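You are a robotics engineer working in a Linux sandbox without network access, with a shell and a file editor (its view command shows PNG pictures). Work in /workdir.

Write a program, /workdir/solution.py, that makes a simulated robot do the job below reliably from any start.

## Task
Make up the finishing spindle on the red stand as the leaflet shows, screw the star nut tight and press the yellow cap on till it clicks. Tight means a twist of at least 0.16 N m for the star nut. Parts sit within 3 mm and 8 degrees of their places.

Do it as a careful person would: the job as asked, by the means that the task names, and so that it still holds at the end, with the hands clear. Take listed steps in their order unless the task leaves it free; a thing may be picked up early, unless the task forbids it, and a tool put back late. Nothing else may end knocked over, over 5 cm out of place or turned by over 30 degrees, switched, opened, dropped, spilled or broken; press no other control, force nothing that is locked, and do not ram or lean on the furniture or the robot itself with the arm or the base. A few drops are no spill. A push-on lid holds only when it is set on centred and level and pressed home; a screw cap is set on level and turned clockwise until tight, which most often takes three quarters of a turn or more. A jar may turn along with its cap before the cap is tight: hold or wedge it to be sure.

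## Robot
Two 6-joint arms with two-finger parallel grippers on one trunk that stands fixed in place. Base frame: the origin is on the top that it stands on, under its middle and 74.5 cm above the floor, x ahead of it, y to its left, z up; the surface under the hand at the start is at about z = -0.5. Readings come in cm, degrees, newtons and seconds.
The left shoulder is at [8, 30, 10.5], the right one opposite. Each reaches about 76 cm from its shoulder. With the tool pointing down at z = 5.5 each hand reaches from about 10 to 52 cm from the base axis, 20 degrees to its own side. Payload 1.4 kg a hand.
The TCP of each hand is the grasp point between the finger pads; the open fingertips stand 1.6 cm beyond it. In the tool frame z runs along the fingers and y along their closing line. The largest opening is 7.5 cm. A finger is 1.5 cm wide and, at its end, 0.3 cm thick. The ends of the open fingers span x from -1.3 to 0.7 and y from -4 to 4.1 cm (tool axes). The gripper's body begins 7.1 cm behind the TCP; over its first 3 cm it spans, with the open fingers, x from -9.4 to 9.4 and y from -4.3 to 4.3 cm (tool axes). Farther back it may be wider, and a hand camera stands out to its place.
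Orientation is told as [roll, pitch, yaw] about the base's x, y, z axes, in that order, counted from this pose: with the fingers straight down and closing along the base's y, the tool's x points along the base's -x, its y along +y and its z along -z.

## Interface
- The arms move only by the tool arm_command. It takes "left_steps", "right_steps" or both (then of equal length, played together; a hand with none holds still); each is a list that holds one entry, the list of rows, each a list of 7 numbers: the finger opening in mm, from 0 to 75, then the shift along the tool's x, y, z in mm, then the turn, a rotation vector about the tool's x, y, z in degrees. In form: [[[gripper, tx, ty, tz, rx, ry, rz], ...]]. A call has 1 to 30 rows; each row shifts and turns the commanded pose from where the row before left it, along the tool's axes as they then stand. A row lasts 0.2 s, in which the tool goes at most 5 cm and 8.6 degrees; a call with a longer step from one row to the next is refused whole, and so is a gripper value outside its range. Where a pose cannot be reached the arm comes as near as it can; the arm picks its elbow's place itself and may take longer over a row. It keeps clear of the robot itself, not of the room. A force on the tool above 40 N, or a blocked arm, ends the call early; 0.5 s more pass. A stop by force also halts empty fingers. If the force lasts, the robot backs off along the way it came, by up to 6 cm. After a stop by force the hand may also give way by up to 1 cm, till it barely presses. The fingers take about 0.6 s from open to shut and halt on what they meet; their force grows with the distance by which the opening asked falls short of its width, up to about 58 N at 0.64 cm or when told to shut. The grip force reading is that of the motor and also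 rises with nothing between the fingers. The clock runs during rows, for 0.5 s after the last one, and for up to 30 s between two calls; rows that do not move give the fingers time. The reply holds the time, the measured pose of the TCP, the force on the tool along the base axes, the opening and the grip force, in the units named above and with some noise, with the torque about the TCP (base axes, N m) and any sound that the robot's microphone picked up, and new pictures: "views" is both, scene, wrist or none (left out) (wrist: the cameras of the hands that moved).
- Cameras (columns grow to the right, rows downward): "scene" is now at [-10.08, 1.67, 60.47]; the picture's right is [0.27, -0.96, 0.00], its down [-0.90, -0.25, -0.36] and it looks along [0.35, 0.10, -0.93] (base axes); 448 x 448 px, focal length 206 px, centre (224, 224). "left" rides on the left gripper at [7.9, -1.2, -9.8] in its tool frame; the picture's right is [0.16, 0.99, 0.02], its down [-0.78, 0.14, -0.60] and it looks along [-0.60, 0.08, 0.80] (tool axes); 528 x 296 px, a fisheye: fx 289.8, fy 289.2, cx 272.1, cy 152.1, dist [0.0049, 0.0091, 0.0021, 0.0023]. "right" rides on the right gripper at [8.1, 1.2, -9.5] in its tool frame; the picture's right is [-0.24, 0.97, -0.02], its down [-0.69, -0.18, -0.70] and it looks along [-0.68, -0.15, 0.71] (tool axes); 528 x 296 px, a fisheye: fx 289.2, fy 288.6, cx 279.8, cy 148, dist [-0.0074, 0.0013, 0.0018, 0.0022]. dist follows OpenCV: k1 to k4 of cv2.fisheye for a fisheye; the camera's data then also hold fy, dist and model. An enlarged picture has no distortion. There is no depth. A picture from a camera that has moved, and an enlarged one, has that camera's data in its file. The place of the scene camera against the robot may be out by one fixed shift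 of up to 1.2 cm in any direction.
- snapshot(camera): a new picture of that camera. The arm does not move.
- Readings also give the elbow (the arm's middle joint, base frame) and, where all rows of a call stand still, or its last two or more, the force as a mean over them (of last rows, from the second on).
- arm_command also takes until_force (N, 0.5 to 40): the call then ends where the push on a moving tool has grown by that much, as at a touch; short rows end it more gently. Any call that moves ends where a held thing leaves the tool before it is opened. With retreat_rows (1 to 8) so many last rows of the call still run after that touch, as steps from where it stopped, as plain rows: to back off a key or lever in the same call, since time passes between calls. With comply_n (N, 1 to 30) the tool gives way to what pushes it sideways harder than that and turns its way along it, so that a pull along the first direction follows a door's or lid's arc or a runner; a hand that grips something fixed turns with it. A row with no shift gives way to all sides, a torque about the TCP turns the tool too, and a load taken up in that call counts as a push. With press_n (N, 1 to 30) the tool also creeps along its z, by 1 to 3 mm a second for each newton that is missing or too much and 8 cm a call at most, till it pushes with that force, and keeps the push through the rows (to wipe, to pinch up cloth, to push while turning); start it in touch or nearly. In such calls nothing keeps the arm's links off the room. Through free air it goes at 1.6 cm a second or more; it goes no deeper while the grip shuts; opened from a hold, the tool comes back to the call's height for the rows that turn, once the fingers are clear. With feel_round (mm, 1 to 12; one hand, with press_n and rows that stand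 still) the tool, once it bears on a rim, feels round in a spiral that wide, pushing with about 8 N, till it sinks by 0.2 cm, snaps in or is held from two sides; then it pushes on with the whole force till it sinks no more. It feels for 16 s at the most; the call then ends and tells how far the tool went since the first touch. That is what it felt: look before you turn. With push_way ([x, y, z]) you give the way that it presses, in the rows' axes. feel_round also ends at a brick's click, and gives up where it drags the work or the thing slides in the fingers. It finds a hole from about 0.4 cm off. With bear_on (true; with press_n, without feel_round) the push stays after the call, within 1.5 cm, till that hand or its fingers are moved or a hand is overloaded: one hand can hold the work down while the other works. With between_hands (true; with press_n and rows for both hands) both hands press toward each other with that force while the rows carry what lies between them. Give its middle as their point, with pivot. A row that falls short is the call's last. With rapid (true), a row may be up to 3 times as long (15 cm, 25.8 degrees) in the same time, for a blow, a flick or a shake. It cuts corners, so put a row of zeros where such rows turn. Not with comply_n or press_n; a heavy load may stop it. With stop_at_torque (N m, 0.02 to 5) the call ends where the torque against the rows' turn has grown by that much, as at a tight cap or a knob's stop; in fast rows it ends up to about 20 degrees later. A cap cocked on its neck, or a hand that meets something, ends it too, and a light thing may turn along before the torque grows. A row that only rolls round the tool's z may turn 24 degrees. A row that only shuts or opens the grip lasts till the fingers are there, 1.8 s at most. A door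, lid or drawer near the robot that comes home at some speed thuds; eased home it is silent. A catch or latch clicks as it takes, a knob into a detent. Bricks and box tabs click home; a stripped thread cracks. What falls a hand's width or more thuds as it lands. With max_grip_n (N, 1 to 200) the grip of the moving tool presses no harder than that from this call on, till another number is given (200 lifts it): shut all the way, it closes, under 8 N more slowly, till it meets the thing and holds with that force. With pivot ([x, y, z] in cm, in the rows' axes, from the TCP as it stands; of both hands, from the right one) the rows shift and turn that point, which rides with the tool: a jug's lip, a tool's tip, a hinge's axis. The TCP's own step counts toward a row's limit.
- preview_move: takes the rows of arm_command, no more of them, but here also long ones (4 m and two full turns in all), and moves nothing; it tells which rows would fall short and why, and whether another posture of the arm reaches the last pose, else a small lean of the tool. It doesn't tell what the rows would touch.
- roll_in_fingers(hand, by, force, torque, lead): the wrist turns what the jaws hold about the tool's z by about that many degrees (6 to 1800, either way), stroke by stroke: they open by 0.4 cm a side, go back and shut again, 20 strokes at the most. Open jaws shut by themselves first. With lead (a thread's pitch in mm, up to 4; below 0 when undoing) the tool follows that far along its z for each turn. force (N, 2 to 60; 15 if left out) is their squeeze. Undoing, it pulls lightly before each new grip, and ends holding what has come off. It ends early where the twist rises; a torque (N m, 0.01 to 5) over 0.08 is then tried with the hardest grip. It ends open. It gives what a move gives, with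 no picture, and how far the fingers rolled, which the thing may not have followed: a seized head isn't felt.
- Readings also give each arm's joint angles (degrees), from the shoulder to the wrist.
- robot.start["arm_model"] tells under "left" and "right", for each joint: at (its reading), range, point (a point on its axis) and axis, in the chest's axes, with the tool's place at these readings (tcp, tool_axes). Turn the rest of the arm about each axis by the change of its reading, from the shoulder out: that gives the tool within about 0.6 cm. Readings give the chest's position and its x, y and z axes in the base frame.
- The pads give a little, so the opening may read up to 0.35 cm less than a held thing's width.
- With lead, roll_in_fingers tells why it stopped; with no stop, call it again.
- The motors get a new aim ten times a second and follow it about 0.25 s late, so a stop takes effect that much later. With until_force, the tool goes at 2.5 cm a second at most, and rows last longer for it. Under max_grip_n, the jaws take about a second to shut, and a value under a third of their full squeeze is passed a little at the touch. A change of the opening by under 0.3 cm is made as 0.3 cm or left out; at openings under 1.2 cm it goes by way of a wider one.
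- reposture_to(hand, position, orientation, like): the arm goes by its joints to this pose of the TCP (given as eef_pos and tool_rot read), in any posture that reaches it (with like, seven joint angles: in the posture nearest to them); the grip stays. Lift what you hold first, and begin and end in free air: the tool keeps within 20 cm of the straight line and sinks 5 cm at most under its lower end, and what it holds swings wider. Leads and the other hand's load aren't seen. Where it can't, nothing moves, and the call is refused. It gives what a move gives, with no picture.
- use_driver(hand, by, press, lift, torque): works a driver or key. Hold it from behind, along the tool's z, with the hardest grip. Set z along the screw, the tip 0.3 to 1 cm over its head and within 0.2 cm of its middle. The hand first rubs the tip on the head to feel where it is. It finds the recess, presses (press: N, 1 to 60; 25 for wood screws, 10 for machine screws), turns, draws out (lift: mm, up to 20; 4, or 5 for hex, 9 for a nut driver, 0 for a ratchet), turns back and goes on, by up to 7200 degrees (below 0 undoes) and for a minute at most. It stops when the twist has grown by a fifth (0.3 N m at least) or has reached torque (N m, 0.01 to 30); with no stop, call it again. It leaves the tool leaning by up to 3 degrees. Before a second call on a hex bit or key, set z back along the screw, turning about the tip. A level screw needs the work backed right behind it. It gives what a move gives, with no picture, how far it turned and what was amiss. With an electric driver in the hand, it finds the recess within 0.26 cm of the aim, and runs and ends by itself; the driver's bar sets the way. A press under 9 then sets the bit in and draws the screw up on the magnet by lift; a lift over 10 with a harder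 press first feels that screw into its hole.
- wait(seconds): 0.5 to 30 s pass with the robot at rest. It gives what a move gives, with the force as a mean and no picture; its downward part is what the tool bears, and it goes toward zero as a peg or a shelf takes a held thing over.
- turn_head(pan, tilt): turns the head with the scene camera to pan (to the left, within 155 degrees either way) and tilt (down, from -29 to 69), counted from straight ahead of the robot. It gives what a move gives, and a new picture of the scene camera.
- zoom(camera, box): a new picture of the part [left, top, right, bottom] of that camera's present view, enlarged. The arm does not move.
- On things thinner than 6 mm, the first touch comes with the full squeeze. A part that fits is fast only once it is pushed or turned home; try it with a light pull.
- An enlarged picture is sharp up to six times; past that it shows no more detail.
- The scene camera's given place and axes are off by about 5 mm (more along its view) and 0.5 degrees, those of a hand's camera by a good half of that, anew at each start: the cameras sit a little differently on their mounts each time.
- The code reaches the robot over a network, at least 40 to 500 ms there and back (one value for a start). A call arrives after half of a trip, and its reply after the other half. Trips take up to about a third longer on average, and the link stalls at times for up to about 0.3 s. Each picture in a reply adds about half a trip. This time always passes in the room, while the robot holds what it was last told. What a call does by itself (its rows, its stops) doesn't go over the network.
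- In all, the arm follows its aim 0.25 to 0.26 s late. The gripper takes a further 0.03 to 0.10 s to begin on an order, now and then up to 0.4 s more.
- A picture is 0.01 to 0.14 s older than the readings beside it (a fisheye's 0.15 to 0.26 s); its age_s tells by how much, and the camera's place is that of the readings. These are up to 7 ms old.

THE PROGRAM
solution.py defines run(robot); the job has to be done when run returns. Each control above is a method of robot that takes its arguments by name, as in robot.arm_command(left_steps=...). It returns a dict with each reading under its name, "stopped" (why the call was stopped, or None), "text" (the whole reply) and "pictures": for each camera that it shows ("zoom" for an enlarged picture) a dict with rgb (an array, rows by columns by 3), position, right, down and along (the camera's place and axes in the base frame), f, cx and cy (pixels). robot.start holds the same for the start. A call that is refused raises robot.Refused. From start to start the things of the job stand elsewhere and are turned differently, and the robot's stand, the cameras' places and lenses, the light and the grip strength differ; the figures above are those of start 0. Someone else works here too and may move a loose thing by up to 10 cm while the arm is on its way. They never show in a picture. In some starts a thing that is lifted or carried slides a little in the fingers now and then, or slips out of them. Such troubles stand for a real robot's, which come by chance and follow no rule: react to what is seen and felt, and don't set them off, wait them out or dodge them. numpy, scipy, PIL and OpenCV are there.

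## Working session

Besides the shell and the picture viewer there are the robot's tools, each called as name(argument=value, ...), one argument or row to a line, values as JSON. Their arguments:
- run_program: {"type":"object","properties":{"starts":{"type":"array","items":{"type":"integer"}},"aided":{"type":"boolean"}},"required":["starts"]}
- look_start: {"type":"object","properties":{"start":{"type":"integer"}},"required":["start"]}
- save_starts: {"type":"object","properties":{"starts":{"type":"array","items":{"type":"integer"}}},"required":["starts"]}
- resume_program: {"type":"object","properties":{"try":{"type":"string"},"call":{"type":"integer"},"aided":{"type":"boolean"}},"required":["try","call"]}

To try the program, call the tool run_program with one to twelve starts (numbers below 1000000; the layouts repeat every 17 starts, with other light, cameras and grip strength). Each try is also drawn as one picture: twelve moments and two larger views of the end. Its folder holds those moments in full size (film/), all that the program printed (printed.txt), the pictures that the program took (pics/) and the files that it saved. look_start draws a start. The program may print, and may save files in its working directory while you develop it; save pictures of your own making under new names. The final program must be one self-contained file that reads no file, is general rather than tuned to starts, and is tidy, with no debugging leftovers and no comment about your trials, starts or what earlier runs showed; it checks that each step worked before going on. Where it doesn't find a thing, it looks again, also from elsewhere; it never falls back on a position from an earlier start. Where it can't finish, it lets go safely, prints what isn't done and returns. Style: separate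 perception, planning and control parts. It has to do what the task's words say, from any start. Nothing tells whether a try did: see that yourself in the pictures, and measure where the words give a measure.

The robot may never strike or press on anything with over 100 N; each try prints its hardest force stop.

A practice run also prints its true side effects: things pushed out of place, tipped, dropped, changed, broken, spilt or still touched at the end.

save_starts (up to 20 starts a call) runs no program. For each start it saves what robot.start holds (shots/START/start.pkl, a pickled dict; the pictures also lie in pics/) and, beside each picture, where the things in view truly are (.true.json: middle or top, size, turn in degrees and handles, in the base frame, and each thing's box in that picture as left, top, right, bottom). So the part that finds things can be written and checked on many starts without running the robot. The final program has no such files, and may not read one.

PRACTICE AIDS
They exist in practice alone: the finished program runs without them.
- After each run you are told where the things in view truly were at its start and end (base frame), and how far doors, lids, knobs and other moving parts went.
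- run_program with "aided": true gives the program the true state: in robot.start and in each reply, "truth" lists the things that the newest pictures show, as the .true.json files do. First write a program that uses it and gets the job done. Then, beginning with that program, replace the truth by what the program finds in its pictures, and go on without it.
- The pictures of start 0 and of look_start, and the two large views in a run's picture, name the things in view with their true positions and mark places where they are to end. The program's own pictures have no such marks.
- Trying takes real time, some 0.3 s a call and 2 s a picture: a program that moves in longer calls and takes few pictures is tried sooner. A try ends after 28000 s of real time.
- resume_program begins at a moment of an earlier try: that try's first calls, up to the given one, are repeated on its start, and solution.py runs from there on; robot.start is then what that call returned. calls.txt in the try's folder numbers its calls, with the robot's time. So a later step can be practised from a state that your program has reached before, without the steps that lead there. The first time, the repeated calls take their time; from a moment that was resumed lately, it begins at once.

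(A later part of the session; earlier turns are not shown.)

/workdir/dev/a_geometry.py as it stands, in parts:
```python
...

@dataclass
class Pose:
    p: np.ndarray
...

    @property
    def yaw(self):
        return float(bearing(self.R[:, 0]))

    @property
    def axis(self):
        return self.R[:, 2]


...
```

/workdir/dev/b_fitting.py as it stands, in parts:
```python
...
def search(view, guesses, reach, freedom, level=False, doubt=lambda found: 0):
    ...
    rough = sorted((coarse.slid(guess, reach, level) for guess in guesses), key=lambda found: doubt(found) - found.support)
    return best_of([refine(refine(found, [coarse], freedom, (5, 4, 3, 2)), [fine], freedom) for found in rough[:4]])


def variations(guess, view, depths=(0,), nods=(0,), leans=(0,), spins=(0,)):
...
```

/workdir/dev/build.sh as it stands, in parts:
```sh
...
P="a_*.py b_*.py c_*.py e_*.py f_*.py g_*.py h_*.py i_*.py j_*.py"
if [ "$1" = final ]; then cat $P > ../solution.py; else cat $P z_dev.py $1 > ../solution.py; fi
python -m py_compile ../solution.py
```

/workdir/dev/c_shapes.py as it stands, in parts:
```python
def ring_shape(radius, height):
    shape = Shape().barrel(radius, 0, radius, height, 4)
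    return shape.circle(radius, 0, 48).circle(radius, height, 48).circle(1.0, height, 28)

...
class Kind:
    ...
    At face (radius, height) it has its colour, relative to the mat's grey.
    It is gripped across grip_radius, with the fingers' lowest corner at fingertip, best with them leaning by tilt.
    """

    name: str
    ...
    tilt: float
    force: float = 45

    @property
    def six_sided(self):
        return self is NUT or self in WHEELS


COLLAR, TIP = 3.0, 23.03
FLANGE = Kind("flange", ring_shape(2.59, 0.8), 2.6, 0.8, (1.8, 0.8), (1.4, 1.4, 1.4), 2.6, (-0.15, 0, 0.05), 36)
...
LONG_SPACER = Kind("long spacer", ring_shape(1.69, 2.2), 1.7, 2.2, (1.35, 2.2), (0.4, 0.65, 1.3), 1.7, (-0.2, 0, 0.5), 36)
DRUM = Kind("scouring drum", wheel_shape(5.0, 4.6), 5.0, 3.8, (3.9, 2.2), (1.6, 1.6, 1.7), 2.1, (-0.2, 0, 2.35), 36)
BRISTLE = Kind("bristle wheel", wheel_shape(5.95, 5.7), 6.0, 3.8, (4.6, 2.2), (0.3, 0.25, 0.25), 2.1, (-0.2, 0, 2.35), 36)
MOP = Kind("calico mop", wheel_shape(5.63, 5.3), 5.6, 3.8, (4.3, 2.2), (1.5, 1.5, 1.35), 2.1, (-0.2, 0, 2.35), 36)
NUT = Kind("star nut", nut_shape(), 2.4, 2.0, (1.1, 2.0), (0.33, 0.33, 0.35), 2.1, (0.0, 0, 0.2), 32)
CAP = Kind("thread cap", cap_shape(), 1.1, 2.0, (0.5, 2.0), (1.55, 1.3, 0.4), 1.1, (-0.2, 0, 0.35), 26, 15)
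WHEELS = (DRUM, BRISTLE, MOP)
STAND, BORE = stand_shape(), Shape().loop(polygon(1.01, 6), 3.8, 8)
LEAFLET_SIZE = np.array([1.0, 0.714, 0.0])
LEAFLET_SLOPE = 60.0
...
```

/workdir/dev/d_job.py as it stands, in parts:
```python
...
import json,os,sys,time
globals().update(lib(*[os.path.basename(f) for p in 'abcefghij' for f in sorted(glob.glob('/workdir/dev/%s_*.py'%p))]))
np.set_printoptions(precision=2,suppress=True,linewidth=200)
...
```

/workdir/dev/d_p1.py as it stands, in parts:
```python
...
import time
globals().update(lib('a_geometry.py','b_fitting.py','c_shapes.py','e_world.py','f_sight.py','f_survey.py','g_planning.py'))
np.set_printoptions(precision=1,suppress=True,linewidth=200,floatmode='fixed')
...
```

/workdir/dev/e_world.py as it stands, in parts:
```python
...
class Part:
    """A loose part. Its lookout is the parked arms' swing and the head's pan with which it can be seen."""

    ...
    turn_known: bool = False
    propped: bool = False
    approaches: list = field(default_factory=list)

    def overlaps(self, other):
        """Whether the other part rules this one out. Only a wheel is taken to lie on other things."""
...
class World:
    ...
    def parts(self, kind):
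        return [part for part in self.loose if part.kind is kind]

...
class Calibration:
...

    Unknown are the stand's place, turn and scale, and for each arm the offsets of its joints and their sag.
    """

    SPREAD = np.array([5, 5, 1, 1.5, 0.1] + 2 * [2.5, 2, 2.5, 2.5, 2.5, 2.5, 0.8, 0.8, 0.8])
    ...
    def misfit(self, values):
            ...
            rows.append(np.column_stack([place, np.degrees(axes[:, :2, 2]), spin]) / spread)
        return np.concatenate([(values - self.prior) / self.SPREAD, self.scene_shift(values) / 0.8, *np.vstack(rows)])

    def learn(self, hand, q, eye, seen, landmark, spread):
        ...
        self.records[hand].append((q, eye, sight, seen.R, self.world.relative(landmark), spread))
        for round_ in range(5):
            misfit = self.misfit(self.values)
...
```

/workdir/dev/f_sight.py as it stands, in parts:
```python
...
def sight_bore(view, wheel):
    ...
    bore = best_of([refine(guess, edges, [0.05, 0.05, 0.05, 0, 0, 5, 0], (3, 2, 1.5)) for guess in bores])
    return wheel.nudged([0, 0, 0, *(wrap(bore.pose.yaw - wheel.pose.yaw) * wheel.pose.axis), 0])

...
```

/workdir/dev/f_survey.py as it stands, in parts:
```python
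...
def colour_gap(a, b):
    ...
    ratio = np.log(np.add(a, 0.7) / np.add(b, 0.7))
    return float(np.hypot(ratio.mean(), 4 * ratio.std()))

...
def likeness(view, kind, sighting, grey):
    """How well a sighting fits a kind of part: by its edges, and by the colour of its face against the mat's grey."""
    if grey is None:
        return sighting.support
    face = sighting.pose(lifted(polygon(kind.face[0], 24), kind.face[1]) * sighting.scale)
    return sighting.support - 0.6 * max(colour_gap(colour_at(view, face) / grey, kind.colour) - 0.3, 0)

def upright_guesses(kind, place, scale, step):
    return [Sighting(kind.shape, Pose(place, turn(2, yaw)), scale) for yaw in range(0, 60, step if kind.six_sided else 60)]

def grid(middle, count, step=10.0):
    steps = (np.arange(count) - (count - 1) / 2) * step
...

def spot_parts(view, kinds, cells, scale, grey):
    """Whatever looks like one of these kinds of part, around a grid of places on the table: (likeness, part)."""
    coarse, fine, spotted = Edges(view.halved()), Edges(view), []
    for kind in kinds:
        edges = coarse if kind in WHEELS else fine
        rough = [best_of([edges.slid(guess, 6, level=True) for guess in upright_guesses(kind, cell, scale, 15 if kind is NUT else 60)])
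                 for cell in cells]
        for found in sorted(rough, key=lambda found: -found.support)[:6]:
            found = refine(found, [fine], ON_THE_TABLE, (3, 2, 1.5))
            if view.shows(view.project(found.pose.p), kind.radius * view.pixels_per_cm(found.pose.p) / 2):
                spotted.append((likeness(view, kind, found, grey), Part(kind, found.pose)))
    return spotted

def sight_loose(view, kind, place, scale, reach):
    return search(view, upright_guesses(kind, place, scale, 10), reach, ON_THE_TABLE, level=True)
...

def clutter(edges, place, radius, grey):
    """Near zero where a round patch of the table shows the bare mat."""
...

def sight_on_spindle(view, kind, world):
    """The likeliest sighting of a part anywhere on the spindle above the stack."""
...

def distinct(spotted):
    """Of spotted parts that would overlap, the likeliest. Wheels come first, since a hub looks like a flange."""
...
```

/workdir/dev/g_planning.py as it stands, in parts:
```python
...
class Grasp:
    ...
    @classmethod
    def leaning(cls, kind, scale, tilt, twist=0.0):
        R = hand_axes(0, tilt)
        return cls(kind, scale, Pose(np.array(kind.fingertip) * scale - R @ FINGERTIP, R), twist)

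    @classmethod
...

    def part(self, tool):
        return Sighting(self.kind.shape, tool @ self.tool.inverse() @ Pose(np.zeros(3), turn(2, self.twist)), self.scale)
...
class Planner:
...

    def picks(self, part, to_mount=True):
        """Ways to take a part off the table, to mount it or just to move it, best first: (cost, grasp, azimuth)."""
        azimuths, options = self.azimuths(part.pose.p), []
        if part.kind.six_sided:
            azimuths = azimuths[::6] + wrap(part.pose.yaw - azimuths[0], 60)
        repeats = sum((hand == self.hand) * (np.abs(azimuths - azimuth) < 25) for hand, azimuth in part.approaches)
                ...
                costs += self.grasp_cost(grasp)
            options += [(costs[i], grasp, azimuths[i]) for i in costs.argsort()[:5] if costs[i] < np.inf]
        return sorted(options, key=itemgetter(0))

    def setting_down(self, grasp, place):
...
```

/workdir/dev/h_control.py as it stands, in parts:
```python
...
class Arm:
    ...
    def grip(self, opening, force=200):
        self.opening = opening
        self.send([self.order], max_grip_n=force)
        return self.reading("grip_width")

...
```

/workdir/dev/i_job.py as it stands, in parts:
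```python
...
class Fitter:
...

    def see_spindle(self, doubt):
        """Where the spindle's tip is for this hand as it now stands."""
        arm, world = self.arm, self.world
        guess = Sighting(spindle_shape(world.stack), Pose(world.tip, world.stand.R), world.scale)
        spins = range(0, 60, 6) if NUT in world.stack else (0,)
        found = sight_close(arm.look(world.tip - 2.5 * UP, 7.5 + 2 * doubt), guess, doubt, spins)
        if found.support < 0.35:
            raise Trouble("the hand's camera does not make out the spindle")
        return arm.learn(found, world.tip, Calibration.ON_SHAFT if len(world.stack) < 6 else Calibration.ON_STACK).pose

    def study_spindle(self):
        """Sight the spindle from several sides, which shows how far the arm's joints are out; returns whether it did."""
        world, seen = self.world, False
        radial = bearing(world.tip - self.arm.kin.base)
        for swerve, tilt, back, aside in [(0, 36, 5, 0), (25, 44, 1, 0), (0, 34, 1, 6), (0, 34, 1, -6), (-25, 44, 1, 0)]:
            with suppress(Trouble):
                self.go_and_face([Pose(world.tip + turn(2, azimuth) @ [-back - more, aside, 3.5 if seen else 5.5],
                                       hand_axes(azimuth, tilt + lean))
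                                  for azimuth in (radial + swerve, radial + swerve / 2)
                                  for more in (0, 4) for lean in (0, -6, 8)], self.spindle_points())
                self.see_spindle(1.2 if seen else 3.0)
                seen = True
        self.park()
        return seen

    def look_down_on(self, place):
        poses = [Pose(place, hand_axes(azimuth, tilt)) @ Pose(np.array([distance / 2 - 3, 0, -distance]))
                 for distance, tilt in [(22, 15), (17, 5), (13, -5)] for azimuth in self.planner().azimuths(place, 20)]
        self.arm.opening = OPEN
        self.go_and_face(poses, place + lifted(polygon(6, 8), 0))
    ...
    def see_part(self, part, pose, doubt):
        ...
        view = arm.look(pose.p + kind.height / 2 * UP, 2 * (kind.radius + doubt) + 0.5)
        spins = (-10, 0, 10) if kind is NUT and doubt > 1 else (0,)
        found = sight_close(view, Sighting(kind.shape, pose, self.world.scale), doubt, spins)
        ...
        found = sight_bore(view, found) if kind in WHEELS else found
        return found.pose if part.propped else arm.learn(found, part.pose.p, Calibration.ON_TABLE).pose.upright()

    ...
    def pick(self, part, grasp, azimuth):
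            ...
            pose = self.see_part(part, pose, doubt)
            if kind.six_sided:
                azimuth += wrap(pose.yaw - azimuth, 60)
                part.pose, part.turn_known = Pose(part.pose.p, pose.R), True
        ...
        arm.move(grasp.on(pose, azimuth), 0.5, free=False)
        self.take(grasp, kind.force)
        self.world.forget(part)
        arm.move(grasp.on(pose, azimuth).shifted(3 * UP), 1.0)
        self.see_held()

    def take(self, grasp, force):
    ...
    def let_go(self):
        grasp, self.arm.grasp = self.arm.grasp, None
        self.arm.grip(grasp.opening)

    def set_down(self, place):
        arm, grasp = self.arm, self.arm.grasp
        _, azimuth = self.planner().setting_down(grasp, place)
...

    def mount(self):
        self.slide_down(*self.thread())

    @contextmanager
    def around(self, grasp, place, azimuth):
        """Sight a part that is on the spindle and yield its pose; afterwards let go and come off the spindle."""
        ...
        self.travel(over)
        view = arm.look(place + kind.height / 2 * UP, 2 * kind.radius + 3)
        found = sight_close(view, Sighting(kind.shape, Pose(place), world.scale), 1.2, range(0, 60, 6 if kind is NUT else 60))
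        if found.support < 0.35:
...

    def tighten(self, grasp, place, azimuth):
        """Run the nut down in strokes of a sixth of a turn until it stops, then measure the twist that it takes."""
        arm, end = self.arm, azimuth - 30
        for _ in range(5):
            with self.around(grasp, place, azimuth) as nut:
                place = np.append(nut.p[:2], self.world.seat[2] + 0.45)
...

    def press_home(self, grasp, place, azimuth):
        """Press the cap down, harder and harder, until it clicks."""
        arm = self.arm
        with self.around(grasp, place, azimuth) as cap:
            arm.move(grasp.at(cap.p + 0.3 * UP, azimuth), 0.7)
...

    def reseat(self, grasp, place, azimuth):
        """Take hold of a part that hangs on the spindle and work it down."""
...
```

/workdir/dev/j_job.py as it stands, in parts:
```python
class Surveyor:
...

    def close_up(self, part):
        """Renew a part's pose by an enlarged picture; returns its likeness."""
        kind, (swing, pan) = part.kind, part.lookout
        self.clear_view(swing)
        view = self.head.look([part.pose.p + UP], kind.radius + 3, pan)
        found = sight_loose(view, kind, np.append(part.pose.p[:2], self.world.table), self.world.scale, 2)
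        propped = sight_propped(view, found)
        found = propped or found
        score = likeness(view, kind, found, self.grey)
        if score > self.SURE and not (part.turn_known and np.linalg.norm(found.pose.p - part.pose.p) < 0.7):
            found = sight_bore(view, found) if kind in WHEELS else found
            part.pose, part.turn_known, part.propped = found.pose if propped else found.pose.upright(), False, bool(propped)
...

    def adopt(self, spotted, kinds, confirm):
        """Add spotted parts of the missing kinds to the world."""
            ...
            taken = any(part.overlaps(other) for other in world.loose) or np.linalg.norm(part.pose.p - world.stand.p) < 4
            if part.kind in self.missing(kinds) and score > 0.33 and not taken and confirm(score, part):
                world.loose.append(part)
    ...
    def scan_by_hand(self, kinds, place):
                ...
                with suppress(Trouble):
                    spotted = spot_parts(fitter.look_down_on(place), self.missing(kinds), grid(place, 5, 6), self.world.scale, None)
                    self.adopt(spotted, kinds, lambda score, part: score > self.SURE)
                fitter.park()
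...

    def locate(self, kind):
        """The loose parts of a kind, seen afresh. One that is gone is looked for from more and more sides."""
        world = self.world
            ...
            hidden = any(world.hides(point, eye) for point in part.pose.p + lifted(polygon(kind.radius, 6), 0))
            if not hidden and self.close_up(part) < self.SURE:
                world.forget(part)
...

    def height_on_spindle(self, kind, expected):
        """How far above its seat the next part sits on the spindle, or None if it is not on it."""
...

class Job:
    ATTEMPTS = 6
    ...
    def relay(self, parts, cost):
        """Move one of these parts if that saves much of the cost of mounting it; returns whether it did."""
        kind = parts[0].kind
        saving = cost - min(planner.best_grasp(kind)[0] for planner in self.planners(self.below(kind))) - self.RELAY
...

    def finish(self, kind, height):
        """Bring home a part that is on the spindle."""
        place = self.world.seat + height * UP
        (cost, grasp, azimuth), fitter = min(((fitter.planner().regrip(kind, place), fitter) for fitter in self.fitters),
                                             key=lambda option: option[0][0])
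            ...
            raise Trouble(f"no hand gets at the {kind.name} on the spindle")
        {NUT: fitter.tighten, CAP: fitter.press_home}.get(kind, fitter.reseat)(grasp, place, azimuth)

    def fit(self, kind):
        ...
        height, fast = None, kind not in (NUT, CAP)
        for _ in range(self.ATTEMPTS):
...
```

```bash
cd /workdir/dev; cat > /tmp/e.py <<'E'
import sys;sys.path.insert(0,'/workdir/dev')
from ed import *
sub('b_fitting.py','''    return best_of([refine(refine(found, [coarse], freedom, (5, 4, 3, 2)), [fine], freedom) for found in rough[:4]])
''','''    return best_of([refine(refine(found, [coarse], freedom, (5, 4, 3, 2)), [fine], freedom)
                    for found in rough[:4 + len(rough) // 8]])
''','''@dataclass
class Sighting:''','''class LyingShape:
    """A round shape on its side, with its top towards x."""

    def __init__(self, shape, radius, height):
        self.shape, self.frame = shape, Pose(np.array([-height / 2, 0, radius]), turn(1, 90))

    def outline(self, eye):
        points, along = self.shape.outline(self.frame.inverse()(eye))
        return self.frame(points), along @ self.frame.R.T


@dataclass
class Sighting:''')
sub('a_geometry.py','''    @property
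    def axis(self):
        return self.R[:, 2]
''','''    @property
    def axis(self):
        return self.R[:, 2]

    @property
    def lean(self):
        return float(np.degrees(np.arctan2(np.hypot(*self.axis[:2]), self.axis[2])))
''')
sub('c_shapes.py','circle(radius, height, 48).circle(1.0, height, 28)','circle(radius, height, 48).circle(1.0, 0, 28).circle(1.0, height, 28)',
'''best with them leaning by tilt.
''','''best with them leaning by tilt.
    If it is not round, such grips repeat with a period (degrees). If it lies on its side, upright is the kind when standing.
''','''    force: float = 45

    @property
    def six_sided(self):
        return self is NUT or self in WHEELS
''','''    period: int = 0
    force: float = 45
    upright: "Kind" = None

    def on_its_side(self):
        radius = self.grip_radius
        return replace(self, shape=LyingShape(self.shape, radius, self.height), radius=np.hypot(radius, self.height / 2),
                       height=2 * radius, face=(0.6, 1.7 * radius), fingertip=(0, 0, radius - 0.7), period=180, upright=self)

    def guesses(self, place, scale):
        """The part at a place, turned in all the ways that make it look different."""
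        yaws = range(0, 360, 24) if self.upright else range(0, 60, 12) if self is NUT else (0,)
        return [Sighting(self.shape, Pose(place, turn(2, yaw)), scale) for yaw in yaws]
''','(1.6, 1.6, 1.7), 2.1, (-0.2, 0, 2.35), 36)','(1.6, 1.6, 1.7), 2.1, (-0.2, 0, 2.35), 36, 60)',
'0.25), 2.1, (-0.2, 0, 2.35), 36)','0.25), 2.1, (-0.2, 0, 2.35), 36, 60)','1.35), 2.1, (-0.2, 0, 2.35), 36)','1.35), 2.1, (-0.2, 0, 2.35), 36, 60)',
'0.2), 32)','0.2), 32, 60)','26, 15)','26, force=15)','WHEELS = (DRUM, BRISTLE, MOP)\n','WHEELS = (DRUM, BRISTLE, MOP)\nTOPPLED = [kind.on_its_side() for kind in (SHORT_SPACER, LONG_SPACER, CAP)]\n',
'COLLAR, TIP = 3.0, 23.03','COLLAR, SHOULDER, TIP = 3.0, 19.4, 23.03')
sub('e_world.py','''    propped: bool = False
''','''    askew: bool = False
''','''with which it can be seen."""''','''with which it can be seen, if any."""''','''    def overlaps(self''','''    @property
    def role(self):
        return self.kind.upright or self.kind

    def overlaps(self''','if part.kind is kind]','if part.role is kind]',
'''        return np.concatenate([(values - self.prior) / self.SPREAD,''','''        change = values - self.prior
        change[3] = wrap(change[3], 90)
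        return np.concatenate([change / self.SPREAD,''',
'''        for round_ in range(5):''','''        turned = self.values + 90 * np.eye(len(self.values))[3]
        self.values = min(self.values, turned, key=lambda values: np.abs(self.misfit(values)).sum().round(3))
        for round_ in range(5):''',
'''the offsets of its joints and their sag.
''','''the offsets of its joints and their sag.
    The stand's square plate leaves open a quarter turn, which the close views of its shaft decide.
''')
between('f_survey.py','def upright_guesses','def grid','')
sub('f_survey.py','''        rough = [best_of([edges.slid(guess, 6, level=True) for guess in upright_guesses(kind, cell, scale, 15 if kind is NUT else 60)])
                 for cell in cells]
''','''        rough = [best_of([edges.slid(guess, 6, level=True) for guess in kind.guesses(cell, scale)]) for cell in cells]
''','''    for kind in kinds:
        edges = coarse''','''    for kind in kinds + [kind for kind in TOPPLED if kind.upright in kinds]:
        edges = coarse''','Part(kind, found.pose)))','Part(kind, found.pose, None, askew=kind in TOPPLED)))')
between('f_survey.py','def sight_loose','def clutter','''def sight_loose(view, kind, place, scale, grey):
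    """A part near a place on the table, standing, propped on something or lying on its side: (likeness, part)."""
    standing = search(view, kind.guesses(place, scale), 2, ON_THE_TABLE, level=True)
    standing = sight_bore(view, standing) if kind in WHEELS else standing
    leans = range(-24, 25, 12)
    propped = search(view, variations(standing, view, (-1, -3), leans, leans), 2, [1, 1, 1, 8, 8, 6, 0.003])
    ways = [(likeness(view, kind, standing, grey), Part(kind, standing.pose.upright()))]
    rise = propped.pose.p[2] - standing.pose.p[2] + kind.radius * np.radians(propped.pose.lean)
    if propped.support > standing.support + 0.06 and rise > 0.6:
        ways.append((likeness(view, kind, propped, grey), Part(kind, propped.pose, askew=True)))
    for toppled in TOPPLED:
        if toppled.upright is kind:
            lying = search(view, toppled.guesses(place, scale), 2, ON_THE_TABLE, level=True)
            ways.append((likeness(view, toppled, lying, grey), Part(toppled, lying.pose, askew=True)))
    return max(ways, key=itemgetter(0))


''')
between('f_survey.py','def sight_on_spindle','def distinct','''def sight_on_spindle(view, kind, world, grey):
    """The likeliest sighting of a part on the spindle: anywhere above the stack, or hanging askew on the shaft's shoulder."""
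    edges, leans = Edges(view), range(-30, 31, 10)
    heights = np.arange(-0.3, world.tip[2] - world.seat[2] + 0.5, 0.15)
    guesses = [guess for height in heights for guess in kind.guesses(world.seat + height * UP, world.scale)]
    if kind in (FLANGE, SHORT_SPACER, LONG_SPACER):
        hanging, = kind.guesses(world.stand.p + SHOULDER * world.scale * UP, world.scale)
        guesses += variations(hanging, view, nods=leans, leans=leans)
    rough = max((edges.slid(guess, 0.5) for guess in guesses), key=lambda found: likeness(view, kind, found, grey))
    return refine(rough, [edges], [0.3, 0.3, 0.3, 3, 3, 6, 0])


''')
sub('f_sight.py','''    return wheel.nudged([0, 0, 0, *(wrap(bore.pose.yaw - wheel.pose.yaw) * wheel.pose.axis), 0])''','''    return Edges(view).rated(wheel.nudged([0, 0, 0, *(wrap(bore.pose.yaw - wheel.pose.yaw) * wheel.pose.axis), 0]))''')
sub('g_planning.py','''    def leaning(cls, kind, scale, tilt, twist=0.0):
        R = hand_axes(0, tilt)
        return cls(kind, scale, Pose(np.array(kind.fingertip) * scale - R @ FINGERTIP, R), twist)
''','''    def leaning(cls, kind, scale, tilt):
        R, way = hand_axes(0, tilt), np.array([np.clip(tilt / 10, -1, 1), 1, 1])
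        return cls(kind, scale, Pose(way * kind.fingertip * scale - R @ (way * FINGERTIP), R))
''','''    def part(self, tool):''','''    def righted(self):
        """For a toppled part, the grasp with the hand leant the other way: upright enough to settle on its underside."""
        kind, tilt = self.kind.upright, 46 if self.tilt < 0 else -30
        R, lean = hand_axes(0, tilt), np.radians(90 - abs(tilt - self.tilt))
        middle = self.tool.inverse()(self.kind.height / 2 * self.scale * UP)
        height = kind.height / 2 * np.cos(lean) + kind.radius * np.sin(lean)
        return Grasp(kind, self.scale, Pose(height * self.scale * UP - R @ middle, R))

    def part(self, tool):''','''    def picks(self, part, to_mount=True):
        """Ways to take a part off the table, to mount it or just to move it, best first: (cost, grasp, azimuth)."""
        azimuths, options = self.azimuths(part.pose.p), []
        if part.kind.six_sided:
''','''    def rightings(self, part):
        """Ways to take a toppled part with the hand leant far over. The cap's top has to be the end that then rises."""
        options = []
        for tilt, about in itertools.product((-26, -18, -10, 26, 34, 42), (0, 180)):
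            grasp, azimuth = Grasp.leaning(part.kind, self.world.scale, tilt), part.pose.yaw + about
            swing = grasp.righted().tilt - tilt
            cost = self.table_costs(grasp, part.pose, [azimuth])[0] + (90 - abs(swing)) / 3
            if cost < np.inf and (part.role is not CAP or swing * heading(about)[0] > 60):
                options.append((cost, grasp, azimuth))
        return options

    def picks(self, part, to_mount=True):
        """Ways to take a part off the table, to mount it or just to move it: (cost, grasp, azimuth)."""
        if part.kind in TOPPLED:
            return [] if to_mount else self.rightings(part)
        azimuths, options = self.azimuths(part.pose.p), []
        if part.kind.period:
''','''if costs[i] < np.inf]
        return sorted(options, key=itemgetter(0))
''','''if costs[i] < np.inf]
        return options
''')
sub('h_control.py','''        self.opening = opening
        self.send([self.order], max_grip_n=force)
''','''        """Open or shut the fingers; returns the opening that they got to."""
        self.opening = opening
        with suppress(Trouble):
            self.send([self.order], max_grip_n=force)
''')
between('i_job.py','    def see_spindle','    def look_down_on','''    def see_spindle(self, doubt):
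        """Where the spindle's tip is for this hand as it now stands. In much doubt, its shoulder has to show as well."""
        arm, world = self.arm, self.world
        guess = Sighting(spindle_shape(world.stack), Pose(world.tip, world.stand.R), world.scale)
        spins = range(0, 60, 6 if NUT in world.stack else 30 if doubt > 1 else 60)
        view = arm.look(world.tip - 2.5 * UP, 7.5 + 2 * doubt)
        found = sight_close(view, guess, doubt, spins)
        if found.support < 0.35 or doubt > 1 and not view.shows(view.project([found.point(0), found.point(-4.5)])).all():
            raise Trouble("the hand's camera does not make out the spindle")
        return arm.learn(found, world.tip, Calibration.ON_SHAFT if len(world.stack) < 6 else Calibration.ON_STACK).pose

    def study_spindle(self):
        """Sight the spindle from several sides, which shows how far the arm's joints are out; returns whether it did."""
        world, seen, doubt = self.world, False, 3.0
        radial = bearing(world.tip - self.arm.kin.base)
        for swerve, tilt, back, aside in [(0, 36, 5, 0), (25, 44, 1, 0), (0, 34, 1, 6), (0, 34, 1, -6), (-25, 44, 1, 0)]:
            try:
                self.go_and_face([Pose(world.tip + turn(2, azimuth) @ [-back - more, aside, 2.4 + doubt],
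                                       hand_axes(azimuth, tilt + lean))
                                  for azimuth in (radial + swerve, radial + swerve / 2)
                                  for more in (0, 4) for lean in (0, -6, 8, -14, -22)], self.spindle_points())
                self.see_spindle(doubt)
                seen, doubt = True, 1.2
            except Trouble:
                doubt = 3.0
        self.park()
        return seen

''')
sub('i_job.py','if kind is NUT and doubt > 1 else','if kind in (NUT, *TOPPLED) and doubt > 1 else','if part.propped else','if part.askew else',
'''            if kind.six_sided:
                azimuth += wrap(pose.yaw - azimuth, 60)''','''            if kind.period:
                azimuth += wrap(pose.yaw - azimuth, kind.period)''',
'''        self.take(grasp, kind.force)
        self.world.forget(part)
        arm.move(grasp.on(pose, azimuth).shifted(3 * UP), 1.0)
        self.see_held()
''','''        self.take(grasp.righted() if kind in TOPPLED else grasp, kind.force)
        self.world.forget(part)
        arm.move(grasp.on(pose, azimuth).shifted(3 * UP), 1.0)
        self.check_hold()
        if kind not in TOPPLED:
            self.see_held()
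''','''        grasp, self.arm.grasp = self.arm.grasp, None
        self.arm.grip(grasp.opening)
''','''        grasp = self.arm.grasp
        if not any(self.arm.grip(grasp.opening) > grasp.width + 0.5 for _ in range(3)):
            raise Trouble(f"the {self.arm.hand} fingers do not open")
        self.arm.grasp = None
''','''    def mount(self):
        self.slide_down(*self.thread())

''','','def around(self, grasp, place, azimuth):','def around(self, grasp, pose, azimuth):',
'''        view = arm.look(place + kind.height / 2 * UP, 2 * kind.radius + 3)
        found = sight_close(view, Sighting(kind.shape, Pose(place), world.scale)''','''        view = arm.look(pose.p + kind.height / 2 * UP, 2 * kind.radius + 3)
        found = sight_close(view, Sighting(kind.shape, pose, world.scale)''',
'def tighten(self, grasp, place, azimuth):','def tighten(self, grasp, pose, azimuth):',
'''        arm, end = self.arm, azimuth - 30
        for _ in range(5):
            with self.around(grasp, place, azimuth) as nut:''','''        arm, place, end = self.arm, pose.p, azimuth - 30
        for _ in range(5):
            with self.around(grasp, Pose(place), azimuth) as nut:''',
'def press_home(self, grasp, place, azimuth):','def press_home(self, grasp, pose, azimuth):','self.around(grasp, place, azimuth) as cap','self.around(grasp, pose.upright(), azimuth) as cap')
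between('i_job.py','    def reseat',None,'''    def reseat(self, grasp, pose, azimuth):
        """Take hold of a part that hangs on the spindle, set it level and work it down."""
        arm = self.arm
        with self.around(grasp, pose, azimuth) as part:
            arm.move(grasp.on(part, azimuth), 0.7)
            arm.settle(0.15)
            self.take(grasp, grasp.kind.force)
            arm.move(grasp.at(part.p + 0.7 * UP, azimuth), 0.7, free=False)
            self.slide_down(np.append(part.p[:2], self.world.tip[2]), min(self.planner().lowerings(grasp, azimuth)))
''')
between('j_job.py','    def close_up','    def adopt','''    def close_up(self, part):
        """Renew how a part lies by an enlarged picture; returns its likeness."""
        world, (swing, pan) = self.world, part.lookout
        self.clear_view(swing)
        view = self.head.look([part.pose.p + UP], part.kind.radius + 3, pan)
        score, seen = sight_loose(view, part.role, np.append(part.pose.p[:2], world.table), world.scale, self.grey)
        if score > self.SURE and not (part.turn_known and np.linalg.norm(seen.pose.p - part.pose.p) < 0.7):
            part.kind, part.pose, part.askew, part.turn_known = seen.kind, seen.pose, seen.askew, False
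        return score

''')
sub('j_job.py','if part.kind in self.missing(kinds)','if part.role in self.missing(kinds)','if not hidden and self.close_up','if part.lookout and not hidden and self.close_up','kind = parts[0].kind','kind = parts[0].role')
between('j_job.py','    def height_on_spindle','class Job','''    def pose_on_spindle(self, kind, expected):
        """How the next part sits on the spindle, or None if it is not on it."""
        world = self.world
        self.clear_view()
        view = self.head.look([world.seat, world.tip], kind.radius + 1.5)
        found = sight_on_spindle(view, kind, world, self.grey)
        if likeness(view, kind, found, self.grey) > (0.25 if expected else 0.5):
            return Pose(np.append(world.seat[:2], found.pose.p[2]), found.pose.R)
        return None


''')
sub('j_job.py','''    def finish(self, kind, height):
        """Bring home a part that is on the spindle."""
        place = self.world.seat + height * UP
''','''    def finish(self, kind, pose):
        """Bring home a part that is on the spindle."""
''','regrip(kind, place)','regrip(kind, pose.p)','fitter.reseat)(grasp, place, azimuth)','fitter.reseat)(grasp, pose, azimuth)')
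between('j_job.py','        height, fast = None','                self.world.stack.append','''        pose, fast = None, kind not in (NUT, CAP)
        for _ in range(self.ATTEMPTS):
            expected = pose is not None
            with self.recovering():
                if expected:
                    self.finish(kind, pose)
                    fast = True
                else:
                    fitter = self.fetch(kind)
                    tip, mounting = fitter.thread()
                    expected = True
                    fitter.slide_down(tip, mounting)
            pose = self.surveyor.pose_on_spindle(kind, expected)
            if fast and pose and pose.p[2] - self.world.seat[2] < 1.2 and pose.lean < 8:
''')
sub('z_dev.py',"if p.propped else []));p.propped and log('NOTE propped')","if p.askew else []));p.askew and log('NOTE toppled' if p.kind.upright else 'NOTE propped')",
"""'height_on_spindle')
def _(o,s,k,e):
    r=o(s,k,e);log('   on_spindle',k.name,r);return r""","""'pose_on_spindle')
def _(o,s,k,e):
    r=o(s,k,e);log('   on_spindle',k.name,r and '%.1f'%(r.p[2]-s.world.seat[2])+('/%d'%r.lean)*(r.lean>4));return r""",
"""def _(o,view,k,w):
    s=o(view,k,w);""","""def _(o,view,k,w,grey):
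    s=o(view,k,w,grey);""","'sup %.2f'%s.support);dump((view,k,w),","'sup %.2f like %.2f'%(s.support,likeness(view,k,s,grey)));dump((view,k,w),",
"t[id(DEV['link'])]='@link';return t","t[id(DEV['link'])]='@link';t.update({id(k):'TOPPLED[%d]'%i for i,k in enumerate(TOPPLED)});return t","else globals()[k]","else eval(k)")
sub('d_job.py',"else globals()[k]","else eval(k)")
E
python /tmp/e.py && ./build.sh x5.py && grep -n "six_sided\|propped\b" [a-j]_*.py | grep -v "^d_" | head
cat > d_t6.py <<'E'
from d_job import *
from collections import defaultdict
st=defaultdict(list)
for d in sys.argv[1:]:
    j=last(d);res=[l.split()[-1] for l in open(d+'/log.txt') if 'on_spindle' in l]
    for f,r in zip(sorted(glob.glob(d+'/on*.pkl')),res):
        v,k,w=undump(f);s=sight_on_spindle(v,k,w,j.surveyor.grey);l=likeness(v,k,s,j.surveyor.grey)
        st[k.name,r!='None'].append((l,s.pose.lean))
        if (r=='None' and l>.2) or (r!='None' and (l<.45 or s.pose.lean>5 or abs(float(r)-s.pose.p[2]+w.seat[2])>.2)): print(f[8:],k.name,r,'%.2f %.2f'%(l,s.support),s.pose.p-w.seat,'%.0f'%s.pose.lean)
for k in sorted(st): a=np.array(st[k]);print(k,len(a),a[:,0].min().round(2),a.max(0))
E
(python d_t6.py ../runs/037_* > /tmp/a.txt & python d_t6.py ../runs/038_* > /tmp/b.txt; wait); cat /tmp/a.txt /tmp/b.txt
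```

```text
f_survey.py:135:    """A part near a place on the table, standing, propped on something or lying on its side: (likeness, part)."""
f_survey.py:139:    propped = search(view, variations(standing, view, (-1, -3), leans, leans), 2, [1, 1, 1, 8, 8, 6, 0.003])
f_survey.py:141:    rise = propped.pose.p[2] - standing.pose.p[2] + kind.radius * np.radians(propped.pose.lean)
f_survey.py:142:    if propped.support > standing.support + 0.06 and rise > 0.6:
f_survey.py:143:        ways.append((likeness(view, kind, propped, grey), Part(kind, propped.pose, askew=True)))
037_start112/on095.pkl star nut 1.42 0.68 0.68 [0.08 0.14 1.14] 1
037_start112/on098.pkl star nut 0.26 0.66 0.66 [0.03 0.11 0.05] 1
037_start115/on095.pkl star nut 1.59 0.70 0.70 [ 0.04 -0.07  1.32] 0
037_start117/on027.pkl flange None 0.27 0.57 [-0.13  0.03 -0.96] 0
037_start117/on083.pkl flange None 0.29 0.40 [-0.49 -0.11 -0.06] 2
037_start117/on106.pkl star nut 1.72 0.71 0.71 [-0.05  0.08  1.48] 1
037_start117/on109.pkl star nut 0.5 0.65 0.65 [-0.07  0.08  0.25] 1
037_start117/on120.pkl thread cap 0.42 0.80 0.80 [-0.18  0.1   0.63] 1
037_start203/on090.pkl star nut 1.32 0.71 0.71 [ 0.01 -0.08  1.1 ] 0
037_start203/on093.pkl star nut 0.35 0.64 0.64 [ 0.09 -0.13  0.08] 0
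037_start203/on102.pkl thread cap 0.63 0.41 0.79 [-0.16  0.05  0.78] 1
037_start203/on104.pkl thread cap 0.46 0.42 0.79 [-0.21  0.04  0.68] 1
037_start204/on097.pkl star nut 1.51 0.69 0.69 [ 0.1  -0.14  1.29] 1
037_start204/on100.pkl star nut 0.4 0.68 0.68 [ 0.16 -0.11  0.12] 1
037_start205/on099.pkl star nut 1.58 0.74 0.74 [-0.15 -0.02  1.36] 0
037_start205/on102.pkl star nut 0.52 0.72 0.72 [-0.09 -0.03  0.27] 0
037_start207/on082.pkl flange None 0.23 0.43 [-0.55  0.08  0.04] 3
037_start207/on103.pkl star nut 0.45 0.69 0.69 [0.07 0.01 0.22] 0
037_start209/on090.pkl star nut 1.24 0.70 0.70 [0.06 0.09 1.01] 1
037_start209/on093.pkl star nut 0.4 0.66 0.66 [0.1  0.07 0.09] 1
037_start211/on091.pkl star nut 1.36 0.70 0.70 [-0.04 -0.17  1.14] 1
037_start216/on026.pkl flange None 0.23 0.54 [-0.14  0.02 -0.89] 1
037_start216/on098.pkl star nut 1.37 0.74 0.74 [-0.16 -0.03  1.14] 1
037_start216/on101.pkl star nut 0.54 0.68 0.68 [-0.15 -0.03  0.27] 1
037_start216/on110.pkl thread cap 0.65 0.83 0.83 [-0.34 -0.02  0.85] 0
('bristle wheel', False) 2 -0.04 [-0.03  3.23]
('bristle wheel', True) 12 0.5 [0.6  0.61]
('calico mop', False) 6 0.03 [0.06 1.74]
('calico mop', True) 11 0.58 [0.68 0.81]
('flange', False) 4 0.23 [0.29 2.82]
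('flange', True) 23 0.62 [0.74 0.88]
('long spacer', True) 12 0.55 [0.7  1.16]
('scouring drum', True) 12 0.68 [0.78 0.74]
('short spacer', True) 12 0.57 [0.7  0.89]
('star nut', False) 1 -0.09 [-0.09  2.78]
('star nut', True) 22 0.62 [0.74 0.69]
('thread cap', False) 1 -0.44 [-0.44  0.89]
('thread cap', True) 22 0.41 [0.84 1.07]
038_start303/on039.pkl flange None 0.21 0.57 [-0.18  0.07 -0.76] 1
038_start304/on161.pkl flange None 0.39 0.47 [-0.37 -0.03 -0.57] 3
038_start305/on052.pkl flange None 0.60 0.60 [ 0.02 -0.15 14.54] 24
038_start309/on159.pkl flange None 0.23 0.35 [-0.21  0.03 -0.51] 1
('bristle wheel', False) 9 -0.17 [0.04 2.29]
('bristle wheel', True) 4 0.54 [0.56 0.49]
('calico mop', False) 6 0.05 [0.08 0.99]
('calico mop', True) 2 0.62 [0.64 0.48]
('flange', False) 13 0.09 [ 0.6  24.24]
('flange', True) 11 0.55 [0.72 0.74]
('long spacer', False) 8 -0.34 [-0.29 41.11]
('long spacer', True) 3 0.53 [0.68 0.91]
('scouring drum', False) 8 -0.01 [0.07 2.04]
('scouring drum', True) 7 0.68 [0.76 0.79]
('short spacer', False) 14 -0.09 [0.12 4.49]
('short spacer', True) 5 0.57 [0.7  0.57]
```

```bash
cd /workdir/dev; cat > /tmp/e.py <<'E'
import sys;sys.path.insert(0,'/workdir/dev')
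from ed import *
sub('j_job.py','''(self, kind, expected):
        """How the next part sits on the spindle, or None if it is not on it."""''','''(self, kind):
        """How the next part sits on the spindle, or None if it is not on it. What a flange rests on looks rather like it."""''','(0.25 if expected else 0.5)','(0.48 if kind is FLANGE else 0.28)',
'''            expected = pose is not None
''','','if expected:','if pose:','''                    tip, mounting = fitter.thread()
                    expected = True
                    fitter.slide_down(tip, mounting)
''','''                    fitter.slide_down(*fitter.thread())
''','(kind, expected)','(kind)')
sub('z_dev.py','(o,s,k,e):\n    r=o(s,k,e)','(o,s,k):\n    r=o(s,k)')
E
python /tmp/e.py; cat > d_t7.py <<'E'
from d_job import *
ims=[]
for d,c0,at,k in [('../runs/038_start307',284,(29,-21),BRISTLE),('../runs/038_start301',388,(35,-25),LONG_SPACER),('../runs/038_start303',222,(17,-14),SHORT_SPACER),('../runs/038_start311',236,(34,-4),SHORT_SPACER),('../runs/038_start309',650,(35,39),CAP)]:
    j=last(d);w=j.world;s=j.surveyor;n=0;at=np.array([*at,w.table])
    for c,v in zooms(d):
        if c>c0 and n<5 and v.shows(v.project(at),30):
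            n+=1;head=v.pose.p[2]>55;v=s.head.placed(v) if head else v;t=time.time();grey=s.grey if head else None
            sp=distinct(spot_parts(v,[k],grid(at+[3,3,0],5,10 if head else 6),w.scale,grey));t=time.time()-t
            sc,p=sp[0];sc2,p2=sight_loose(v,k,p.pose.p,w.scale,grey)
            print(d[-3:],c,head,'%.1fs'%t,['%.2f%s'%(a,'T'*bool(b.kind.upright)) for a,b in sp[:3]],p.pose.p,'%.0f'%p.pose.yaw,'-> %.2f'%sc2,'T'*bool(p2.kind.upright),p2.askew,'%.0f'%p2.pose.yaw)
            ims.append(crop(Edges(v),Sighting(p2.kind.shape,p2.pose,w.scale),200,1.5))
sheet(ims,'m.png',8)
E
python d_t7.py
```

```text
307 299 True 0.1s ['0.47', '0.19'] [ 30.01 -20.77  -0.14] 2 -> 0.53  False 19
307 300 True 0.1s ['0.52', '0.19'] [ 30.06 -20.8   -0.13] 1 -> 0.55  False 18
307 302 True 0.1s ['0.46', '0.10'] [ 30.02 -20.78  -0.14] 2 -> 0.51  False 17
307 304 True 0.1s ['0.52', '0.10', '0.09'] [ 30.08 -20.78  -0.13] 1 -> 0.56  False 18
307 305 True 0.1s ['0.26'] [ 29.97 -20.76  -0.15] 1 -> 0.41  False 16
301 410 True 0.4s ['0.79T', '-0.02T', '-0.14'] [ 33.5  -24.98  -0.01] -25 -> 0.79 T True -26
301 412 True 0.4s ['0.83T', '0.01T', '-0.00T'] [ 33.53 -24.99  -0.01] -26 -> 0.83 T True 154
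301 414 True 0.4s ['0.80T', '-0.16T', '-0.17T'] [ 33.51 -24.99  -0.01] -25 -> 0.80 T True -25
301 415 True 0.6s ['0.86T', '-0.17', '-0.26T'] [ 33.53 -24.99  -0.01] -26 -> 0.86 T True -26
301 432 True 0.4s ['0.80T', '0.24T', '-0.05T'] [ 33.51 -24.97  -0.01] -25 -> 0.80 T True -25
303 230 True 0.5s ['0.35T', '0.29T', '0.25'] [23.3  -5.54  0.08] 88 -> 0.36 T True -94
303 235 False 0.7s ['0.66T', '0.49T', '0.49T'] [ 16.8  -12.71   0.08] -143 -> 0.66 T True 37
303 242 False 0.8s ['0.77T', '0.58T', '0.50T'] [ 37.17 -29.01   0.08] -146 -> 0.78 T True 34
303 246 True 0.5s ['0.36T', '0.26', '0.24T'] [23.41 -5.59  0.08] 87 -> 0.36 T True 87
303 259 True 0.4s ['0.55T', '0.43T', '0.30'] [ 17.63 -13.38   0.08] -146 -> 0.39 T True -147
311 243 True 0.5s ['0.77T', '0.38T', '0.32T'] [34.67 -3.51 -0.05] -27 -> 0.77 T True -27
311 244 True 0.5s ['0.64T', '0.38T', '0.22T'] [34.65 -3.52 -0.05] -27 -> 0.64 T True -27
311 248 False 0.8s ['0.76T', '0.54T', '0.35T'] [34.17 -4.56 -0.01] -25 -> 0.76 T True 155
311 254 False 0.9s ['0.44T', '0.38T', '0.37T'] [ 36.98 -10.69  -0.05] -76 -> 0.48 T True 101
311 257 True 0.5s ['0.65T', '0.38T', '0.38T'] [34.66 -3.52 -0.05] -26 -> 0.65 T True 152
309 657 True 0.5s ['0.62T', '-0.19T', '-0.19T'] [35.42 39.86 -0.17] 73 -> 0.61 T True 72
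309 658 True 0.5s ['0.72T', '-0.29', '-0.37T'] [35.43 39.9  -0.17] 76 -> 0.74 T True -102
309 664 False 0.7s ['0.41T', '0.07', '0.06'] [36.29 40.12 -0.19] 77 -> 0.89 T True -101
```

View /workdir/pics/m.png

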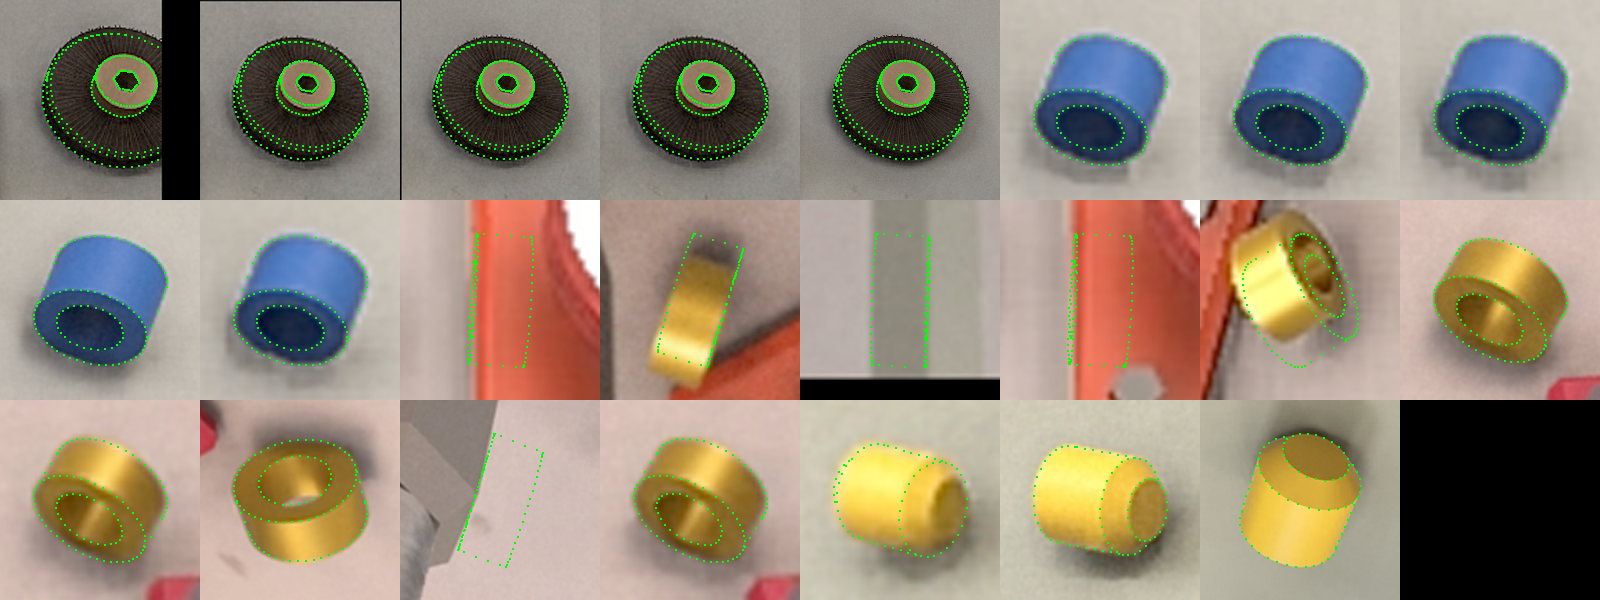

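```bash
cd /workdir/dev; cat > /tmp/e.py <<'E'
import sys;sys.path.insert(0,'/workdir/dev')
from ed import *
sub('b_fitting.py','''    """A round shape on its side, with its top towards x."""''','''    """A round shape on its side, with its top towards x. An end that is seen edge-on counts as a single line."""''','''        points, along = self.shape.outline(self.frame.inverse()(eye))
        return self.frame(points), along @ self.frame.R.T
''','''        eye = self.frame.inverse()(eye)
        points, along = self.shape.outline(eye)
        aside = 0.12 * np.linalg.norm(eye) * UP
        clear = self.shape.visible(points, eye + aside) & self.shape.visible(points, eye - aside)
        return self.frame(points[clear]), along[clear] @ self.frame.R.T
''')
sub('f_survey.py','float(np.hypot(ratio.mean(), 4 * ratio.std()))','np.hypot(ratio.mean(-1), 4 * ratio.std(-1))','''    if grey is None:
        return sighting.support
''','','leans = range(-24, 25, 12)','leans = range(-24, 25, 8)')
between('f_survey.py','def spot_parts','def sight_loose','''def colour_spots(view, kind, table, grey):
    """The few places on the table where the picture comes nearest to a kind's colour."""
    gaps = colour_gap((cv2.blur(view.rgb.astype(float), (7, 7)) + 4) / grey, kind.colour)
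    lowest = gaps == ndimage.minimum_filter(gaps, 25)
    pixels = np.argwhere(lowest)[gaps[lowest].argsort()[:8], ::-1]
    return view.on_level(pixels, table + kind.face[1]) - kind.face[1] * UP


def spot_parts(view, kinds, cells, scale, grey):
    """Whatever looks like one of these kinds of part, around a grid of places on the table: (likeness, part)."""
    coarse, fine, spotted = Edges(view.halved()), Edges(view), []
    for kind in kinds + [kind for kind in TOPPLED if kind.upright in kinds]:
        edges = coarse if kind in WHEELS else fine
        places, reach = (colour_spots(view, kind, cells[0, 2], grey), 2.5) if kind in TOPPLED else (cells, 6)
        rough = [best_of([edges.slid(guess, reach, level=True) for guess in kind.guesses(place, scale)]) for place in places]
        for found in sorted(rough, key=lambda found: -found.support)[:6]:
            found = refine(found, [fine], ON_THE_TABLE, (3, 2, 1.5))
            if view.shows(view.project(found.pose.p), kind.radius * view.pixels_per_cm(found.pose.p) / 2):
                spotted.append((likeness(view, kind, found, grey), Part(kind, found.pose, None, askew=kind in TOPPLED)))
    return spotted


''')
sub('j_job.py','''                    spotted = spot_parts(fitter.look_down_on(place), self.missing(kinds), grid(place, 5, 6), self.world.scale, None)
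''','''                    view = fitter.look_down_on(place)
                    grey = colour_at(view, grid(place, 15, 2))
                    spotted = spot_parts(view, self.missing(kinds), grid(place, 5, 6), self.world.scale, grey)
''')
sub('d_t7.py','grey=s.grey if head else None','grey=s.grey if head else colour_at(v,grid(v.on_level(v.centre,w.table),15,2))')
E
python /tmp/e.py; python d_t7.py
```

```text
307 299 True 0.1s ['0.47', '0.19'] [ 30.01 -20.77  -0.14] 2 -> 0.53  False 19
307 300 True 0.1s ['0.52', '0.19'] [ 30.06 -20.8   -0.13] 1 -> 0.55  False 18
307 302 True 0.1s ['0.46', '0.10'] [ 30.02 -20.78  -0.14] 2 -> 0.51  False 17
307 304 True 0.1s ['0.52', '0.10', '0.09'] [ 30.08 -20.78  -0.13] 1 -> 0.56  False 18
307 305 True 0.1s ['0.26'] [ 29.97 -20.76  -0.15] 1 -> 0.41  False 16
301 410 True 0.2s ['0.79T', '0.21T', '-0.01T'] [ 33.51 -24.98  -0.01] -25 -> 0.79 T True -26
301 412 True 0.2s ['0.83T', '0.19T', '0.05T'] [ 33.53 -24.99  -0.01] -26 -> 0.83 T True 154
301 414 True 0.2s ['0.80T', '-0.03T', '-0.05T'] [ 33.51 -24.99  -0.01] -25 -> 0.80 T True -25
301 415 True 0.2s ['0.86T', '-0.13T', '-0.17'] [ 33.53 -24.99  -0.01] -26 -> 0.86 T True 154
301 432 True 0.2s ['0.80T', '0.28T', '-0.03T'] [ 33.51 -24.98  -0.01] -25 -> 0.80 T True -25
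303 230 True 0.2s ['0.57T', '0.25', '0.20'] [ 17.69 -13.75   0.08] -146 -> 0.45  True -2
303 235 False 0.3s ['0.60T', '0.30', '0.10'] [ 16.8  -12.71   0.08] -143 -> 0.60 T True 37
303 242 False 0.3s ['0.37T', '0.23T', '0.19T'] [ 16.1  -10.36   0.07] 28 -> 0.40 T True 104
303 246 True 0.2s ['0.54T', '0.26', '0.15T'] [ 17.64 -13.74   0.08] -148 -> 0.45  True -1
303 259 True 0.2s ['0.55T', '0.36T', '0.30'] [ 17.63 -13.38   0.08] -146 -> 0.39 T True -147
311 243 True 0.2s ['0.77T', '0.26', '0.24T'] [34.67 -3.51 -0.05] -27 -> 0.77 T True -27
311 244 True 0.2s ['0.64T', '0.29T', '0.28T'] [34.65 -3.52 -0.05] -27 -> 0.64 T True -27
311 248 False 0.3s ['0.71T', '0.07T', '-0.02T'] [34.17 -4.56 -0.01] -25 -> 0.71 T True 155
311 254 False 0.3s ['0.75T', '0.30T', '-0.00T'] [34.66 -5.76 -0.07] -25 -> 0.76 T True -25
311 257 True 0.2s ['0.65T', '0.28T', '0.26T'] [34.66 -3.52 -0.05] -26 -> 0.65 T True 152
309 657 True 0.2s ['0.62T', '0.14T', '-0.04T'] [35.41 39.86 -0.17] 73 -> 0.61 T True 72
309 658 True 0.2s ['0.72T', '-0.27T', '-0.36T'] [35.43 39.92 -0.17] 77 -> 0.74 T True -102
309 664 False 0.4s ['0.56T', '-0.50', '-0.51'] [36.12 39.66 -0.18] -98 -> 0.89 T True -101
```

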